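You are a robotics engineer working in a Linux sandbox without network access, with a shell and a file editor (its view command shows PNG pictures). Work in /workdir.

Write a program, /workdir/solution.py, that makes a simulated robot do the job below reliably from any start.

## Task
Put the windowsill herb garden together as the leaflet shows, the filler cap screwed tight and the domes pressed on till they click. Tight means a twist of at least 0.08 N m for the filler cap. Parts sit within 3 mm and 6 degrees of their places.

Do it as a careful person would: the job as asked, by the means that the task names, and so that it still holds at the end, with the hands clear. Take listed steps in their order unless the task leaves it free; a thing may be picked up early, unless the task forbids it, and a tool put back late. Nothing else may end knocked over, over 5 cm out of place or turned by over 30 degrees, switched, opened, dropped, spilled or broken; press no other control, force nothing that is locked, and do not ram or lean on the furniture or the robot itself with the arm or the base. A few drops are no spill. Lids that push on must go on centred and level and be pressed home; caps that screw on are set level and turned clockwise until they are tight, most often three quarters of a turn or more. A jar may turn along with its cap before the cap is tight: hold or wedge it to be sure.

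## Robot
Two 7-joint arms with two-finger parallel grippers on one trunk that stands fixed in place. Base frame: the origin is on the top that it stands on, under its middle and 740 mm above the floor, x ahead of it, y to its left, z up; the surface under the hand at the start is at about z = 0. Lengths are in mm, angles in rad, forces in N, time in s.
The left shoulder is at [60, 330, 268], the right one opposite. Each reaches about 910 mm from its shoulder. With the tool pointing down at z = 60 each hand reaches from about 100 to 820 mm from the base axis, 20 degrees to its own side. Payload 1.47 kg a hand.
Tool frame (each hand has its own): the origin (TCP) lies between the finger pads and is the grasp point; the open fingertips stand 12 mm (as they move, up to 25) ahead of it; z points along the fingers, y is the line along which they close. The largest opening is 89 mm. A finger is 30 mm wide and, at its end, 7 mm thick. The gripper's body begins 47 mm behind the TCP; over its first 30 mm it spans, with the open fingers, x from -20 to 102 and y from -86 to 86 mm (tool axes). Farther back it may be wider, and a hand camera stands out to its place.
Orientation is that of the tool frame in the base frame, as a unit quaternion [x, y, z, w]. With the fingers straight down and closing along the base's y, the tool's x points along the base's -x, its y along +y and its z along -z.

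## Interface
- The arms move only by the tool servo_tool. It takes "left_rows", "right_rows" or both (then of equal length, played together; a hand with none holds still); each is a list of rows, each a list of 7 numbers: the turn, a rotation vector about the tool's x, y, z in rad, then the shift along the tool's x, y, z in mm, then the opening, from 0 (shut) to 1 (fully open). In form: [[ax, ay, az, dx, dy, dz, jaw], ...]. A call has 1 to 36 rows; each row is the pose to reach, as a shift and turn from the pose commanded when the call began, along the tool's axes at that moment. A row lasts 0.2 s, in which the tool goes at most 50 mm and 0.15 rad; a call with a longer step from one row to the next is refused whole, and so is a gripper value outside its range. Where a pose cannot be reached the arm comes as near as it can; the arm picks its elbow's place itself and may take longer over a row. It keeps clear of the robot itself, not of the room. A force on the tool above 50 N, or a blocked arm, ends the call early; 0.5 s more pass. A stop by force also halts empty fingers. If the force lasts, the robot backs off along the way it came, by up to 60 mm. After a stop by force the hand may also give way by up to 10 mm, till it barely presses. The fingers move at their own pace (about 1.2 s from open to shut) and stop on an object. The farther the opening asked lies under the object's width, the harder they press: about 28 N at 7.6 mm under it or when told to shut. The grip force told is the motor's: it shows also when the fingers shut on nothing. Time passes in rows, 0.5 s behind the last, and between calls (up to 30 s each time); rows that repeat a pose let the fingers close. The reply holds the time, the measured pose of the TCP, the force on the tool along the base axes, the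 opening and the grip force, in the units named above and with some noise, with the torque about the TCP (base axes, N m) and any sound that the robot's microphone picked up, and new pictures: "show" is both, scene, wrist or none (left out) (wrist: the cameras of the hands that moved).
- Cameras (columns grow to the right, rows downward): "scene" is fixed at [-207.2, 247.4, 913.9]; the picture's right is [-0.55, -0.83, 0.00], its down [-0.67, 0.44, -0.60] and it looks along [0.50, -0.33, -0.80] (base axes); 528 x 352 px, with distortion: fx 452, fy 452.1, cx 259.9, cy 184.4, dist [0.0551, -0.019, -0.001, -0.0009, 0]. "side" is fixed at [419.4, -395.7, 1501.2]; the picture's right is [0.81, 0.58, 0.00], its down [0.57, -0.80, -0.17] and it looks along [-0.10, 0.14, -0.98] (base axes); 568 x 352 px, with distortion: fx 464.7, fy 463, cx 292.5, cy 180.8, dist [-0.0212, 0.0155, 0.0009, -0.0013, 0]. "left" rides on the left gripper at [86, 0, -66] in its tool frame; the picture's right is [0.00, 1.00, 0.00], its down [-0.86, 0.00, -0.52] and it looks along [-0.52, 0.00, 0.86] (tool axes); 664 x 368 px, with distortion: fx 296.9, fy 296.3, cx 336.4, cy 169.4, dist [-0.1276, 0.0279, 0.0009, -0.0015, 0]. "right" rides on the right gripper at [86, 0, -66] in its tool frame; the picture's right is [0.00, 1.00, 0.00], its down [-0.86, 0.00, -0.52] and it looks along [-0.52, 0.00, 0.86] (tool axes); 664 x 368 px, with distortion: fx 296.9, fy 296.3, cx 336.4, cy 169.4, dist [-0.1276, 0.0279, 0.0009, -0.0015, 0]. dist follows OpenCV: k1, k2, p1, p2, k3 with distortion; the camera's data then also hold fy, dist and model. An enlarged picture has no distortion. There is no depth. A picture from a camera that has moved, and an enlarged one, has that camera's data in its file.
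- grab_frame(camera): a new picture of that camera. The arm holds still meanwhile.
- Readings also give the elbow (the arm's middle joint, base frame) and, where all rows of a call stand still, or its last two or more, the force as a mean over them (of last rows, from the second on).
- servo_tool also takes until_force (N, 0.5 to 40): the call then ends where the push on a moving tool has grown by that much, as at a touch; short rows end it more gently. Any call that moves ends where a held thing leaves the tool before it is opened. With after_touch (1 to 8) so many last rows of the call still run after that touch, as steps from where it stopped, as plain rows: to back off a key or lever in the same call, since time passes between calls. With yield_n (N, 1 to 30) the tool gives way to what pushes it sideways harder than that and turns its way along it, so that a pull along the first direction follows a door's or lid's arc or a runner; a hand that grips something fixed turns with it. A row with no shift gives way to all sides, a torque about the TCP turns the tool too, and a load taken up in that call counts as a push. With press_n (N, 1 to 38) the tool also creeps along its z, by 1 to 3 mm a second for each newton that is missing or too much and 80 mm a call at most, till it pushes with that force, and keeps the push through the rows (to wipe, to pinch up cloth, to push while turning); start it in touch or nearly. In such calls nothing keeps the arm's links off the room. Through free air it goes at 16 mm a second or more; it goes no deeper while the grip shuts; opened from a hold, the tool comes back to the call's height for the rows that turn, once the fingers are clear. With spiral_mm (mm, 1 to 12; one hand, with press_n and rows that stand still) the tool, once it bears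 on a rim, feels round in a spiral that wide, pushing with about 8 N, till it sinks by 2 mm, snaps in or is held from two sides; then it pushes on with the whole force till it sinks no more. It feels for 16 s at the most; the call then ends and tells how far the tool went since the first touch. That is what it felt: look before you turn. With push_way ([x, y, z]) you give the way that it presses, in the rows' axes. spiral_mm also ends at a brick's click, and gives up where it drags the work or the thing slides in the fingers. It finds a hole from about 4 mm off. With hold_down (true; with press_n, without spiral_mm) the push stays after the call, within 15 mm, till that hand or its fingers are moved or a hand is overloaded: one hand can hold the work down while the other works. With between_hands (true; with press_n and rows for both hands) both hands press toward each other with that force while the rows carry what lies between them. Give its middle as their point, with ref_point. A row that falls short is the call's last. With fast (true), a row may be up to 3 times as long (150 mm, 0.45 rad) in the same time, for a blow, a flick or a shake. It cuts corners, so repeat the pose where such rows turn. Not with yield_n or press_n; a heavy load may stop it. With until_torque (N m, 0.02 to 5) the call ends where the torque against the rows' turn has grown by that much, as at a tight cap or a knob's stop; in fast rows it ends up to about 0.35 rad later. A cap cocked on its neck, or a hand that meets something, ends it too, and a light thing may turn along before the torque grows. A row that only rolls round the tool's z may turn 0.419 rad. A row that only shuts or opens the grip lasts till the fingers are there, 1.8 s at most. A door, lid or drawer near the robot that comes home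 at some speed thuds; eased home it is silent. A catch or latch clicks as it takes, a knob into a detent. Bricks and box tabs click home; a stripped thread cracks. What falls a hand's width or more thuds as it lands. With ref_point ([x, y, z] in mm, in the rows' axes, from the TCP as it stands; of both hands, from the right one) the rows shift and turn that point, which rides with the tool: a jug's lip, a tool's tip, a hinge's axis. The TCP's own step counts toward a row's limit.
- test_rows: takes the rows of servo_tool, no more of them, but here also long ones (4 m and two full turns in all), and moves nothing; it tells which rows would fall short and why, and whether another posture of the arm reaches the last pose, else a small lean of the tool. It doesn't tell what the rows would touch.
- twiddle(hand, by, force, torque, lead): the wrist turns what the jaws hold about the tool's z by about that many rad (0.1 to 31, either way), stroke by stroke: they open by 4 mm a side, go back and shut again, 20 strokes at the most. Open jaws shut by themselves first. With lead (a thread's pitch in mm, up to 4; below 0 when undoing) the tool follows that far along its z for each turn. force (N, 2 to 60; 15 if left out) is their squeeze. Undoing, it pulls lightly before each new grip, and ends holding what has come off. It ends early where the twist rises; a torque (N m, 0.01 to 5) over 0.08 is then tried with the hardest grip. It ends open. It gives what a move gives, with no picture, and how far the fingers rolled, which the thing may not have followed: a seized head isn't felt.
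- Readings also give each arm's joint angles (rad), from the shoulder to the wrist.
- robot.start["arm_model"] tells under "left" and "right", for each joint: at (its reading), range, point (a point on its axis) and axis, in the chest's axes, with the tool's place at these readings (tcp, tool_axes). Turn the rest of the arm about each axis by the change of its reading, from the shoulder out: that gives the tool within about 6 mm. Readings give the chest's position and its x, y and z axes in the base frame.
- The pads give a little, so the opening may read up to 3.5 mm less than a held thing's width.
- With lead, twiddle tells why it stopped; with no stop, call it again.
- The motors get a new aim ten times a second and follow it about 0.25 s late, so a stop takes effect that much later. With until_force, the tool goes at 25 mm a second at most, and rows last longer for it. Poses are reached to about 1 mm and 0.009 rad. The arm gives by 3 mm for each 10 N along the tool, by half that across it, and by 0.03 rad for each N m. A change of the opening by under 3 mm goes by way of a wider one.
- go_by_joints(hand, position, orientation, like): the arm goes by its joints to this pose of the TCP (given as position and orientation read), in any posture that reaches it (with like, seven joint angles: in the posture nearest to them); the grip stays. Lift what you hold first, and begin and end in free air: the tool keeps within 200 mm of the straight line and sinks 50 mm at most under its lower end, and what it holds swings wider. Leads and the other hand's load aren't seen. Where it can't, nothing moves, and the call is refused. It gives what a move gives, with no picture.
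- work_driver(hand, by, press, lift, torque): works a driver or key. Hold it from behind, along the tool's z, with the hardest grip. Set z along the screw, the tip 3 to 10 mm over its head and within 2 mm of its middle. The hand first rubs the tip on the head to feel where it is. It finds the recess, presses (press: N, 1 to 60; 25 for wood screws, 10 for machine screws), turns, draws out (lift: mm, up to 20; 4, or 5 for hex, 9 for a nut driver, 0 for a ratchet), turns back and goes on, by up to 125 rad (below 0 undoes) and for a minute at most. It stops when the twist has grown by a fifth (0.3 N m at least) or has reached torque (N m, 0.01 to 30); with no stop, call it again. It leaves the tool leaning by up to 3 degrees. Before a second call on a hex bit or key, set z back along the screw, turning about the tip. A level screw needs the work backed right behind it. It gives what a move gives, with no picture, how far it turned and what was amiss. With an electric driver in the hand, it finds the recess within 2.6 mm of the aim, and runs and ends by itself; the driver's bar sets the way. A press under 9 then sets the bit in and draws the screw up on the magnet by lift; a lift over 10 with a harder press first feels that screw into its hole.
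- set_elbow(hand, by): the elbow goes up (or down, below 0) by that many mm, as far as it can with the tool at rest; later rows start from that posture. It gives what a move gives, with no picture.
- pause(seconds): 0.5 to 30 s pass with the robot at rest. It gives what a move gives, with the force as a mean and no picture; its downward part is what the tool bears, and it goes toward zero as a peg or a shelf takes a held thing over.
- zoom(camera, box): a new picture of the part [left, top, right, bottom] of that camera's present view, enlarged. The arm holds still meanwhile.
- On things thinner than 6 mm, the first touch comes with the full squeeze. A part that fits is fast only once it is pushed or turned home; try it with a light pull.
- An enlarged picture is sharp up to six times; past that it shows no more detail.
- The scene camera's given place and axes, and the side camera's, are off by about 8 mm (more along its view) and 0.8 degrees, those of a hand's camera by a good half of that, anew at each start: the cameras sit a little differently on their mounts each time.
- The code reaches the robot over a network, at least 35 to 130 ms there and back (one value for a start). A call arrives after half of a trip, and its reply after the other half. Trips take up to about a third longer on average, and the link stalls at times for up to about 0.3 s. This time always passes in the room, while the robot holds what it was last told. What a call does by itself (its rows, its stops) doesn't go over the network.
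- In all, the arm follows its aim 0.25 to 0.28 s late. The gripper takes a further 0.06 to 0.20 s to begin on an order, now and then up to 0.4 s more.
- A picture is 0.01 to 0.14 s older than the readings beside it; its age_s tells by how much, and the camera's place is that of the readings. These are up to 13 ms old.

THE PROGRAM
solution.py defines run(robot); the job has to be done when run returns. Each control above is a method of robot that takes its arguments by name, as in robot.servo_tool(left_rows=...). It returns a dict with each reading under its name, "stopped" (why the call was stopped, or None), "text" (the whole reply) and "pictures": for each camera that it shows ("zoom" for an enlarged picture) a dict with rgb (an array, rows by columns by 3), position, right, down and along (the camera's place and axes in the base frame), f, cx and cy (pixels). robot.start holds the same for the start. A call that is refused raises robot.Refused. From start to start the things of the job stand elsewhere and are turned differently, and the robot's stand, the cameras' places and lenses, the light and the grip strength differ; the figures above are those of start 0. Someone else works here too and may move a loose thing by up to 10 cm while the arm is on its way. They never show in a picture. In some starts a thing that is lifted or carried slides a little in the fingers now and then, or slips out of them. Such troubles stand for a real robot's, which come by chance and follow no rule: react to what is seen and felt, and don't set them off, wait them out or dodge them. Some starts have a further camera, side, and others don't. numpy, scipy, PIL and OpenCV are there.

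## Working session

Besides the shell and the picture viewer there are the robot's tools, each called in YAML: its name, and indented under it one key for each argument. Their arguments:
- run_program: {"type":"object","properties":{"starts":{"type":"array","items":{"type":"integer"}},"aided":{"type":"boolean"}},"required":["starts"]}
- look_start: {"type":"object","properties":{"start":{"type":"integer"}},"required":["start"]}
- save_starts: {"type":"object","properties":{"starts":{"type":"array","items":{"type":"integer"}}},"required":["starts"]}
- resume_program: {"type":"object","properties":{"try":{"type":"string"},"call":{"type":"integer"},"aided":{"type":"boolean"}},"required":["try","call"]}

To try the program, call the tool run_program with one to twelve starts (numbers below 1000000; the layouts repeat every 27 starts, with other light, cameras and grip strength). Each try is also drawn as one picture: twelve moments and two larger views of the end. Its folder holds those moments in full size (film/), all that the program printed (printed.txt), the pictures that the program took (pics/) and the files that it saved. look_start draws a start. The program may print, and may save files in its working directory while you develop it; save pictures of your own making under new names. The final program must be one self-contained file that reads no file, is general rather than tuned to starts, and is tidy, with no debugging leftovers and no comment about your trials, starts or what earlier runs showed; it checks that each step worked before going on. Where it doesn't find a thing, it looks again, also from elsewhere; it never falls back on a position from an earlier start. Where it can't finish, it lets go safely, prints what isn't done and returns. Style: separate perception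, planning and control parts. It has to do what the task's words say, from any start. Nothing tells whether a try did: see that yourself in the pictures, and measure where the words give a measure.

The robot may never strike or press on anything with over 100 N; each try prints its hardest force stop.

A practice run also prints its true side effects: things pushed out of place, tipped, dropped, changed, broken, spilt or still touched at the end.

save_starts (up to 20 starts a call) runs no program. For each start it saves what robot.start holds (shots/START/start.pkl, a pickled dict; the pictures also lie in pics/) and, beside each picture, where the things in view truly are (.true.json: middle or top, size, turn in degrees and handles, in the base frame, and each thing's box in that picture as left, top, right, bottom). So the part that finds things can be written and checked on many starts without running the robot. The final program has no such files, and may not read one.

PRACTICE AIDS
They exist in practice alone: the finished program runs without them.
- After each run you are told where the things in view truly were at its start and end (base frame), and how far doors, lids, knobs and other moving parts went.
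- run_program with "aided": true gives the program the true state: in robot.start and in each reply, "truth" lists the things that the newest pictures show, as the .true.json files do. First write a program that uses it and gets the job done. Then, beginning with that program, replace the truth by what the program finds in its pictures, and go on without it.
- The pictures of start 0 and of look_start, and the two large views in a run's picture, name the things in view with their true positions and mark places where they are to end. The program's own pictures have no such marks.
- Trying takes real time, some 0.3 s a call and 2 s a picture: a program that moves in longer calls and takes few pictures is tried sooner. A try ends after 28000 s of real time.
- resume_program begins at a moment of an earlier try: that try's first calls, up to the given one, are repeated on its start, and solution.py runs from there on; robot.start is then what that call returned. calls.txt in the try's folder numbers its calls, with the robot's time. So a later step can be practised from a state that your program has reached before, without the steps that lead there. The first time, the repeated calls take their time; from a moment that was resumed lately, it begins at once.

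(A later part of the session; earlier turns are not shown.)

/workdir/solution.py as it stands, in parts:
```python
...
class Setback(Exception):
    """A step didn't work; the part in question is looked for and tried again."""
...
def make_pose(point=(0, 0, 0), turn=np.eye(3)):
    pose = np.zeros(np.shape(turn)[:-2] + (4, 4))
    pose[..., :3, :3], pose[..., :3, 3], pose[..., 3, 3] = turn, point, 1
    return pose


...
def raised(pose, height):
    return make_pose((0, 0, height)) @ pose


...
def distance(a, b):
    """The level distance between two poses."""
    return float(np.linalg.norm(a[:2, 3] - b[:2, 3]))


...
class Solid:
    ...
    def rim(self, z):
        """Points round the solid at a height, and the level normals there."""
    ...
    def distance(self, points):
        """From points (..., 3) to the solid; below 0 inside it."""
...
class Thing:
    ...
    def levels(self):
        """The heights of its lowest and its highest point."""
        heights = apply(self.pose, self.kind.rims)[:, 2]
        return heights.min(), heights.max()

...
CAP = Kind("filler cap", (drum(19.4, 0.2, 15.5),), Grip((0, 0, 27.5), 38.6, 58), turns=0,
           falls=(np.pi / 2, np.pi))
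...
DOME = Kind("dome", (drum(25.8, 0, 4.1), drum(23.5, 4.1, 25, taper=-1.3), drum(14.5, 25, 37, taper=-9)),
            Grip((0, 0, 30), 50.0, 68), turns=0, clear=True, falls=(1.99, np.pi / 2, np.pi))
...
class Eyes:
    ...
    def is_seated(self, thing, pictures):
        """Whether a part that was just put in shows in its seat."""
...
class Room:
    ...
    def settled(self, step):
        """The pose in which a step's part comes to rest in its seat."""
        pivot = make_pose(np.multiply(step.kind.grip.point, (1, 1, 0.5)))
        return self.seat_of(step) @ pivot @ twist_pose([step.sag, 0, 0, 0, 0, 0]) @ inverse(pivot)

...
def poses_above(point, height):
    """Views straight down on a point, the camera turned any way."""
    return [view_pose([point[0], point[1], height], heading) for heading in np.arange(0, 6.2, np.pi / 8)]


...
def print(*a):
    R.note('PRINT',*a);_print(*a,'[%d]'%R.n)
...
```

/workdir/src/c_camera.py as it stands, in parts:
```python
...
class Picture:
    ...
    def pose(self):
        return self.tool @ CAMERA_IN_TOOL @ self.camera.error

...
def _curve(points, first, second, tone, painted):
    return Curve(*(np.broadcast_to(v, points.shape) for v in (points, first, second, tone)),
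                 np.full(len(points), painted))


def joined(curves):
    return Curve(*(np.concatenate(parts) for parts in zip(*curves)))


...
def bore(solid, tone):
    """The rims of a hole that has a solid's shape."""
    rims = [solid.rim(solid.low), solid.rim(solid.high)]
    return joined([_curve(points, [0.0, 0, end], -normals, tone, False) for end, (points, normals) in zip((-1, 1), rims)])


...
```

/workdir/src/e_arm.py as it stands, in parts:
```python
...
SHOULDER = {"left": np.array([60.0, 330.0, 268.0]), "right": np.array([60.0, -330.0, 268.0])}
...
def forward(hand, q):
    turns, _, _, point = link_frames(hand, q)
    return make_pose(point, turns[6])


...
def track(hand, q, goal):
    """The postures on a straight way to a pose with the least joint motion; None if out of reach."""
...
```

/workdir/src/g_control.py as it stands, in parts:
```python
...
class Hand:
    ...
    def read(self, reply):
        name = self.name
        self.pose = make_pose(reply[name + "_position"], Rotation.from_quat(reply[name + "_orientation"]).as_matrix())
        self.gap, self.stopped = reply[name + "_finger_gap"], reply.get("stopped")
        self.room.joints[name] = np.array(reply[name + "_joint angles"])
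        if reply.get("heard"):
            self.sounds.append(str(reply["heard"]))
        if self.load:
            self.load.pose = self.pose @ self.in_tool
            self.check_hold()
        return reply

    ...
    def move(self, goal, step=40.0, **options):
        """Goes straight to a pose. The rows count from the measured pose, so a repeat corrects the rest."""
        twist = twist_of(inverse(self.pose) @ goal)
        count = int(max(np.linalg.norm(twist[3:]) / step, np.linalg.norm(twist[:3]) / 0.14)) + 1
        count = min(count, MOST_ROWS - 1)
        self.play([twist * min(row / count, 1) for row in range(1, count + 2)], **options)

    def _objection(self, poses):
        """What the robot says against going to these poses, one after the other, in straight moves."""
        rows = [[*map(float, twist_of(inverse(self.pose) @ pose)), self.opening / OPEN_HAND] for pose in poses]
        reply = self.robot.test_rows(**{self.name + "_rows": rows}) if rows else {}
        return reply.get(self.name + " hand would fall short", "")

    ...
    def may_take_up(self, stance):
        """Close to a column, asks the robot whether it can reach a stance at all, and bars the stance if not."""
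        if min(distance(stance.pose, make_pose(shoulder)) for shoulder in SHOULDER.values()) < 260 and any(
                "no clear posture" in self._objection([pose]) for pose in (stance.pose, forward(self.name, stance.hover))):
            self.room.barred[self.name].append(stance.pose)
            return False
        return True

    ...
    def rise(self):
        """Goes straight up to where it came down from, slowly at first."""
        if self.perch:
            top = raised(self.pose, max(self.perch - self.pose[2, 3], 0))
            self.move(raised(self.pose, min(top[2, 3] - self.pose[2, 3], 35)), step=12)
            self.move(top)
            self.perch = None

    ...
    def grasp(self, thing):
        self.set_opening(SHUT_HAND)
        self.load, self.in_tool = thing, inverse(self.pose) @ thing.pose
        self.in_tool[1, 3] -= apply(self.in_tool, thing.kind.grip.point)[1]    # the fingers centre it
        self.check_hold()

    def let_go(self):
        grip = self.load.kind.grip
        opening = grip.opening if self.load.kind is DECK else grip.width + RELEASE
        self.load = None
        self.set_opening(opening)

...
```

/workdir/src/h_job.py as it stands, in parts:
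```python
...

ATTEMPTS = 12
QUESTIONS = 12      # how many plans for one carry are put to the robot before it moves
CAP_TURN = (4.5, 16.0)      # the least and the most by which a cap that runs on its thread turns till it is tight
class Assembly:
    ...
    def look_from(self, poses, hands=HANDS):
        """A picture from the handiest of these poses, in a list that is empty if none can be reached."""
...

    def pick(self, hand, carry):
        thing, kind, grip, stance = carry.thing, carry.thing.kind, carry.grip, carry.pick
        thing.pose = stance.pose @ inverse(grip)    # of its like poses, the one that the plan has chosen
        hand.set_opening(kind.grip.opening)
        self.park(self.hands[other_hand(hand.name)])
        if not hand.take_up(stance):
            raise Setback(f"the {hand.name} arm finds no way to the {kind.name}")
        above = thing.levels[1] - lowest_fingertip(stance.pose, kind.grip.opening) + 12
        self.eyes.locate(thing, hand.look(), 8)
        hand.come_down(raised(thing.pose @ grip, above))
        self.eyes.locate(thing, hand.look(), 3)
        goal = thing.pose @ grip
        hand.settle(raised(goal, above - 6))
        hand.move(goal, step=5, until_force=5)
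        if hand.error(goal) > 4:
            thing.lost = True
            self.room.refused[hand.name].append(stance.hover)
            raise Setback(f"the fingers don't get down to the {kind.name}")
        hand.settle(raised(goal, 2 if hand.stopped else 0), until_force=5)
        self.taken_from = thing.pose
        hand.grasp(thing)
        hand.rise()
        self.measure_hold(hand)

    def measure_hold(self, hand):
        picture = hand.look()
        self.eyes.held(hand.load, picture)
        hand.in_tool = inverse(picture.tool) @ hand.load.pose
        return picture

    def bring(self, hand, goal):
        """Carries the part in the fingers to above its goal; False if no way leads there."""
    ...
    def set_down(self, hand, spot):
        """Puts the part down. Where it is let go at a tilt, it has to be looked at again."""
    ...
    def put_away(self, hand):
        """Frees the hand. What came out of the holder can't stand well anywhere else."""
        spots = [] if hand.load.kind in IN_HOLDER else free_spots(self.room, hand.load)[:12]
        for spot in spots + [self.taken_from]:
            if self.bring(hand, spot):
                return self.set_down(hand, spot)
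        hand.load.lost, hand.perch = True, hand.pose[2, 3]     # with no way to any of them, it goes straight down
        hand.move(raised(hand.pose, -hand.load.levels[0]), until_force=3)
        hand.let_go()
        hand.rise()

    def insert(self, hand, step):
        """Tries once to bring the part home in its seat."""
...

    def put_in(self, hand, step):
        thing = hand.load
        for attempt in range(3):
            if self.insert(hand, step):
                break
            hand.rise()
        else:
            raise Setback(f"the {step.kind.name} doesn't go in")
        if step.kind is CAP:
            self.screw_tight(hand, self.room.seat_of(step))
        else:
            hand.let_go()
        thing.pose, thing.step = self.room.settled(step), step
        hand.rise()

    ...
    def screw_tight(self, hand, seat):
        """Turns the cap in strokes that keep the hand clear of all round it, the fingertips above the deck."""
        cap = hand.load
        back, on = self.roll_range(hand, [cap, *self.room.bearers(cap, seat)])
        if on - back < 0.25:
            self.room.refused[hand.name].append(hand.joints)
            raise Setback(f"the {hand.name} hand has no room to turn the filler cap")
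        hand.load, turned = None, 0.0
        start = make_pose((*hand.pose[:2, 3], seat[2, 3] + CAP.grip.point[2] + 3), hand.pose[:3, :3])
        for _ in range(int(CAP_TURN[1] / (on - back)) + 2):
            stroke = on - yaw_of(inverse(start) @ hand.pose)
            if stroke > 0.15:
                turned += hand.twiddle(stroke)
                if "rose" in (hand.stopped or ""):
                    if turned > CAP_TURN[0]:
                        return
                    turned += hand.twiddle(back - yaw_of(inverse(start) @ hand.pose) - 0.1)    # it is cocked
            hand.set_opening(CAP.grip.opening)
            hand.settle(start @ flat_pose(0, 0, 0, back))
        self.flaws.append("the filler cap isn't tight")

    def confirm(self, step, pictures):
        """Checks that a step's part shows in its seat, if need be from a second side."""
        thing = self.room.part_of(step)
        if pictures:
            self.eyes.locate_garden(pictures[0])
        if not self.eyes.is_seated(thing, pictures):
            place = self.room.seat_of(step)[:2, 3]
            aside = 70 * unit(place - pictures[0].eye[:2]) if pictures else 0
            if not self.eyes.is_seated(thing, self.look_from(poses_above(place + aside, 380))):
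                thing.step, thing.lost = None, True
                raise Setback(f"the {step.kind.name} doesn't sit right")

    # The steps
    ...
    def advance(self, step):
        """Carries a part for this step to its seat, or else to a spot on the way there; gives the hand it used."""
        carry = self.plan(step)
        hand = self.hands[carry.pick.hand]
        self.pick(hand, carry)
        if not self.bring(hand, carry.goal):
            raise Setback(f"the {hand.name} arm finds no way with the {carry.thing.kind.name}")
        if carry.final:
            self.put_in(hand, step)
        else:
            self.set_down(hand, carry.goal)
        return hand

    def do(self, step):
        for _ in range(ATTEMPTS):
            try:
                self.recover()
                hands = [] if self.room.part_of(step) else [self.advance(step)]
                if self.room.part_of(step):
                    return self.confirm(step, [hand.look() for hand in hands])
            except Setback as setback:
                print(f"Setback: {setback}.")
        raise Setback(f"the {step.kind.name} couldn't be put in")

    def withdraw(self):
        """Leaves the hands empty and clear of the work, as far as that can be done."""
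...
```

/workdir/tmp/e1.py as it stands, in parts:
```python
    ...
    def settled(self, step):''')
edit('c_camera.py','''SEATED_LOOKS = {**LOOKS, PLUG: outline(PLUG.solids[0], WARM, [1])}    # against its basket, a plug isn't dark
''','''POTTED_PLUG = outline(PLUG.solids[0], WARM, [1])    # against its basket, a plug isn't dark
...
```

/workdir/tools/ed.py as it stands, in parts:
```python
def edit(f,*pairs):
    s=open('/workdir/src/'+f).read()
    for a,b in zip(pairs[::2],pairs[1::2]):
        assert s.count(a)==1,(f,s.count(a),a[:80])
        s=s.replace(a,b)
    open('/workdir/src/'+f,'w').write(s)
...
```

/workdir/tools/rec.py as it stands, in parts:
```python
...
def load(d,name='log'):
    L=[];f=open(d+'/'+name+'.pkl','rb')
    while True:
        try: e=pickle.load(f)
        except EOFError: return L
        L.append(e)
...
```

```bash
cd /workdir; cat > tmp/e2.py <<'E'
import sys;sys.path.insert(0,'tools')
from ed import edit
edit('h_job.py','''ATTEMPTS = 12
''','''ATTEMPTS = 12       # carries for one step, those that only bring a part nearer included
PATIENCE = 1900.0   # after so many seconds, no step that has gone wrong is tried again
''','''    def pick(self, hand, carry):
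        thing,''','''    def pick(self, hand, carry):
        """Brings the fingers round a part, aiming twice on the way, and shuts them."""
        thing,''','''        hand.grasp(thing)
        hand.rise()
        self.measure_hold(hand)
''','''        hand.grasp(thing)
''','''        for spot in spots + [self.taken_from]:
            if self.bring(hand, spot):
                return self.set_down(hand, spot)
        hand.load.lost, hand.perch = True, hand.pose[2, 3]     # with no way to any of them, it goes straight down
        hand.move(raised(hand.pose, -hand.load.levels[0]), until_force=3)
        hand.let_go()
        hand.rise()
''','''        try:
            spot = next((spot for spot in spots + [self.taken_from] if self.bring(hand, spot)), None)
            if spot is not None:
                self.set_down(hand, spot)
        except Setback as setback:
            print(f"Setback: {setback}.")
        if hand.load:   # as a last resort, it goes straight down
            hand.load.lost, hand.perch = True, hand.perch or hand.pose[2, 3]
            hand.move(raised(hand.pose, -hand.load.levels[0]), until_force=3)
            hand.let_go()
        hand.rise()
''','''    def put_in(self, hand, step):
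        thing = hand.load
        for attempt in range(3):
            if self.insert(hand, step):
                break
            hand.rise()
        else:
            raise Setback(f"the {step.kind.name} doesn't go in")
        if step.kind is CAP:
''','''    def put_in(self, hand, step):
        for _ in range(3):
            if self.insert(hand, step):
                return self.finish(hand, step)
            hand.rise()
        raise Setback(f"the {step.kind.name} doesn't go in")

    def finish(self, hand, step):
        """Leaves a part that has reached its seat, the cap once it is screwed tight."""
        thing = hand.load
        if step.kind is CAP:
''','''            self.room.refused[hand.name].append(hand.joints)
            raise Setback(f"the {hand.name} hand has no room''','''            self.room.refused[hand.name].append(track(hand.name, hand.joints, raised(hand.pose, 90))[-1])
            hand.let_go()
            raise Setback(f"the {hand.name} hand has no room''','''        """Checks that a step's part shows in its seat, if need be from a second side."""
''','''        """Checks that a step's part shows in its seat, if need be from a second side.
        What was felt to be tight or heard to click isn't pulled at again."""
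''','''            if not self.eyes.is_seated(thing, self.look_from(poses_above(place + aside, 380))):
                thing.step, thing.lost = None, True
                raise Setback(f"the {step.kind.name} doesn't sit right")
''','''            if self.eyes.is_seated(thing, self.look_from(poses_above(place + aside, 380))):
                return
            if step.kind not in (CAP, DOME):
                thing.step, thing.lost = None, True
                raise Setback(f"the {step.kind.name} doesn't sit right")
            thing.pose = self.room.settled(step)
            self.flaws.append(f"a {step.kind.name} is fastened but doesn't show in its seat")
''','''        self.pick(hand, carry)
        if not self.bring''','''        self.pick(hand, carry)
        if step.kind is CAP and carry.final and distance(carry.thing.pose, carry.goal) < 5:
            self.finish(hand, step)     # it lies on its neck already, and would bring the deck up with it
            return hand
        hand.rise()
        self.measure_hold(hand)
        if not self.bring''','''            except Setback as setback:
                print(f"Setback: {setback}.")
        raise Setback(f"the {step.kind.name} couldn't''','''            except Setback as setback:
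                print(f"Setback: {setback}.")
                if max(hand.time for hand in self.hands.values()) > PATIENCE:
                    break
        raise Setback(f"the {step.kind.name} couldn't''')
edit('h_job.py','''track(hand.name, hand.joints, raised(hand.pose, 90))[-1])''','''hand.joints)''')
edit('g_control.py','''        self.gap, self.stopped = reply[name + "_finger_gap"], reply.get("stopped")
''','''        self.time, self.gap, self.stopped = reply["time"], reply[name + "_finger_gap"], reply.get("stopped")
''','''        if min(distance(stance.pose, make_pose(shoulder)) for shoulder in SHOULDER.values()) < 260 and any(
                "no clear posture" in self._objection([pose]) for pose in (stance.pose, forward(self.name, stance.hover))):
''','''        near = min(distance(stance.pose, make_pose(shoulder)) for shoulder in SHOULDER.values()) < 260
        poses = (stance.pose, forward(self.name, stance.hover))
        if near and any("no clear posture" in self._objection([pose]) for pose in poses):
''')
edit('c_camera.py','''    rims = [solid.rim(solid.low), solid.rim(solid.high)]
    return joined([_curve(points, [0.0, 0, end], -normals, tone, False) for end, (points, normals) in zip((-1, 1), rims)])
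''','''    rims = ((-1, *solid.rim(solid.low)), (1, *solid.rim(solid.high)))
    return joined([_curve(points, [0.0, 0, end], -normals, tone, False) for end, points, normals in rims])
''')
E
python3 tmp/e2.py; python3 build.py final; awk 'length>120{print FILENAME": "FNR": "length}' src/*.py; python3 - <<'E'
import ast,re,collections
s=open('/workdir/solution.py').read();t=ast.parse(s);w=collections.Counter(re.findall(r'\w+',s))
names=[n.name for n in ast.walk(t) if isinstance(n,(ast.FunctionDef,ast.ClassDef))]+[n.id for n in ast.walk(t) if isinstance(n,ast.Name) and isinstance(n.ctx,ast.Store)]
print(sorted({n for n in names if w[n]==1}))
E
cat src/e_arm.py | head -70; grep -E "PRINT|again|locate|held" runs/022_start36/trace.txt | head -24 | cut -c1-140
```

```text
2141 lines
['__len__']


# ======================================================================================
# Planning: the arm
# ======================================================================================

SHOULDER = {"left": np.array([60.0, 330.0, 268.0]), "right": np.array([60.0, -330.0, 268.0])}
JOINT_SIGN = {"left": np.array([-1, 1, -1, 1, -1, 1, -1]), "right": np.ones(7)}
JOINT_LOW = np.array([-3.054, -2.024, -3.054, -0.052, -3.054, -1.658, -3.054])
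JOINT_HIGH = np.array([3.054, 2.059, 3.054, 3.159, 3.054, 3.106, 3.054])
UPPER_ARM = np.array([52.5, 0.0, 293.0])
FOREARM = np.array([-77.5, 0.0, 342.5])
WRIST_TO_TOOL = np.array([-76.0, 0.0, 246.8])

# Balls (x, y, z, radius) that cover the links, each in its link's frame.
UPPER_ARM_BALLS = np.array([[0, 0, 0, 85], [0, 0, 80, 72], [0, 0, 160, 55], [15, 0, 230, 68],
                            [52, 0, 293, 85]], float)
FOREARM_BALLS = np.array([[-60, 0, 65, 68], [-77, 0, 140, 50], [-77, 0, 210, 55], [-77, 0, 280, 65],
                          [-77, 0, 342, 70]], float)
COLUMN_BALLS = np.array([[0, 0, z, 48] for z in range(-250, -30, 30)], float)
CAMERA_POLE_BALLS = np.array([[0, 0, 20, 52], [0, 0, 55, 52], [0, 0, 95, 55], [-45, 0, 95, 45]]
                             + [[-0.26 * (z - 100), 0, z, 32] for z in range(130, 900, 40)]
                             + [[-200, y, 900, 120] for y in (0, 125, 250)], float)
# The robot keeps a wide berth round each shoulder's housing, wider still with the other arm.
SHOULDER_BALLS = np.array([[15, 68, 135, 55], [0, 0, 0, 80]], float)
OTHER_SHOULDER_BALLS = np.array([[15, 68, 135, 58], [0, 30, 90, 112]], float)
# So it does between its hands and its columns, however far the fingers are open. These are in the tool's frame.
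BERTH_BALLS = np.array([[0, 50, -55, 64], [0, -50, -55, 64], [72, 0, -86, 58]]
                       + [[0, 0, z, 80] for z in (-130, -180, -230)], float)


def link_frames(hand, q):
    """For joint angles (..., 7): the turns of the seven links, the elbow, the wrist and the TCP."""
    q = np.asarray(q) * JOINT_SIGN[hand]
    turns = [rot_z(q[..., 0])]
    for joint in range(1, 7):
        turns.append(turns[-1] @ (rot_y if joint % 2 else rot_z)(q[..., joint]))
    turns[6] = turns[6] @ rot_z(np.pi)
    elbow = SHOULDER[hand] + turns[2] @ UPPER_ARM
    wrist = elbow + turns[3] @ FOREARM
    return turns, elbow, wrist, wrist + turns[5] @ WRIST_TO_TOOL


def forward(hand, q):
    turns, _, _, point = link_frames(hand, q)
    return make_pose(point, turns[6])


def postures(hand, pose, count=81):
    """All postures that reach a pose, sampled over the last joint's angle."""
    q7 = np.linspace(-3.0, 3.0, count)
    link6 = pose[:3, :3] @ rot_z(-q7 - np.pi)
    span = pose[:3, 3] - link6 @ WRIST_TO_TOOL - SHOULDER[hand]
    a, b = np.linalg.norm(UPPER_ARM), np.linalg.norm(FOREARM)
    found = []
    with np.errstate(invalid="ignore"):
        q4 = (np.arccos(((span ** 2).sum(1) - a * a - b * b) / (2 * a * b))
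              + np.arccos(UPPER_ARM @ FOREARM / (a * b)))
        span4 = rot_y(-q4) @ UPPER_ARM + FOREARM
        span6 = np.einsum("nji,nj->ni", link6, span)
        bend = np.arccos(span4[:, 2] / np.hypot(span6[:, 0], span6[:, 2]))
        for side in (1, -1):
            q6 = wrap(side * bend - np.arctan2(span6[:, 0], span6[:, 2]))
            span5 = np.einsum("nij,nj->ni", rot_y(q6), span6)
            q5 = wrap(np.arctan2(span4[:, 1], span4[:, 0]) - np.arctan2(span5[:, 1], span5[:, 0]))
            link3 = link6 @ rot_y(-q6) @ rot_z(-q5) @ rot_y(-q4)
            q1 = np.arctan2(link3[:, 1, 2], link3[:, 0, 2])
            q2 = np.arccos(np.clip(link3[:, 2, 2], -1, 1))
            q3 = np.arctan2(link3[:, 2, 1], -link3[:, 2, 0])
            found.append(np.c_[q1, q2, q3, q4, q5, q6, q7])
   > locate deck 0.99/272 err [-0.1  0.2 -0. ] tilt 0.0/0 yaw 0.2
   > locate deck 0.97/235 err [ 0.  0. -0.] tilt 0.0/0 yaw 0.2
   > held d[ 0.2  0.1 -0.1] p-0.0 deck 0.69/174 err [ 0.3  0.1 -0.1] tilt 0.0/0 yaw 0.2
   > held d[-0.4  0.1 -0. ] p0.2 deck 0.80/174 err [ 0.1 -0.1  0.3] tilt 0.3/0 yaw -0.3
PRINT DROP deck h29 [([1.0, 1.0, 0.0], 0)]
PRINT Setback: dropped.
   > again lost=False deck 0.99/532 err [-0.2 -0.8 -0.8] tilt 0.3/0 yaw -0.0
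   > locate deck 0.88/272 err [-0.5 -0.1 -0. ] tilt 0.1/0 yaw -0.0
   > locate deck 0.81/232 err [ 0.2 -0.2  0.2] tilt 0.2/0 yaw -0.1
   > held d[0.2 0.2 0.1] p-0.1 deck 0.73/173 err [ 0.3 -0.5 -0.1] tilt 0.2/0 yaw -0.1
   > held d[0.1 0.1 0. ] p-0.2 deck 0.72/173 err [-0.2  0.3  0.4] tilt 0.2/0 yaw -0.2
   > held d[ 0.   0.1 -0. ] p-0.1 deck 0.80/173 err [-0.1 -0.2 -0.1] tilt 0.2/0 yaw -0.1
   > locate filler cap 0.90/49 err [ 0.4 -0.3 -0. ] tilt 0.0/0
   > locate filler cap 0.96/49 err [ 0.   0.3 -0. ] tilt 0.0/0
   > held d[ 0.  -0.1 -0.2] p-0.1 filler cap 0.83/35 err [-0.5  0.5 -0. ] tilt 0.1/0
   > held d[ 0.1  0.1 -0. ] p-0.0 filler cap 1.00/35 err [-0.5  0.3  0.2] tilt 0.1/0
PRINT DROP filler cap h69 [([1.0, 0.0, 5.0], 0)]
PRINT Setback: dropped.
   > again lost=False filler cap 0.94/98 err [ 0.1 -1.  -0.8] tilt 0.0/0
   > locate filler cap 0.90/49 err [ 0.   0.  -0.8] tilt 0.0/0
   > locate filler cap 0.92/49 err [-0.3 -0.  -0.2] tilt 0.0/0
   > held d[-0.1 -0.  -0.3] p-0.1 filler cap 0.46/35 err [-0.5  0.3  0.5] tilt 0.2/9
   > held d[ 0.  -0.  -0.2] p-0.1 filler cap 0.51/35 err [-0.1 -0.3 -0.3] tilt 0.3/9
PRINT Setback: the tank isn't where it was.
```

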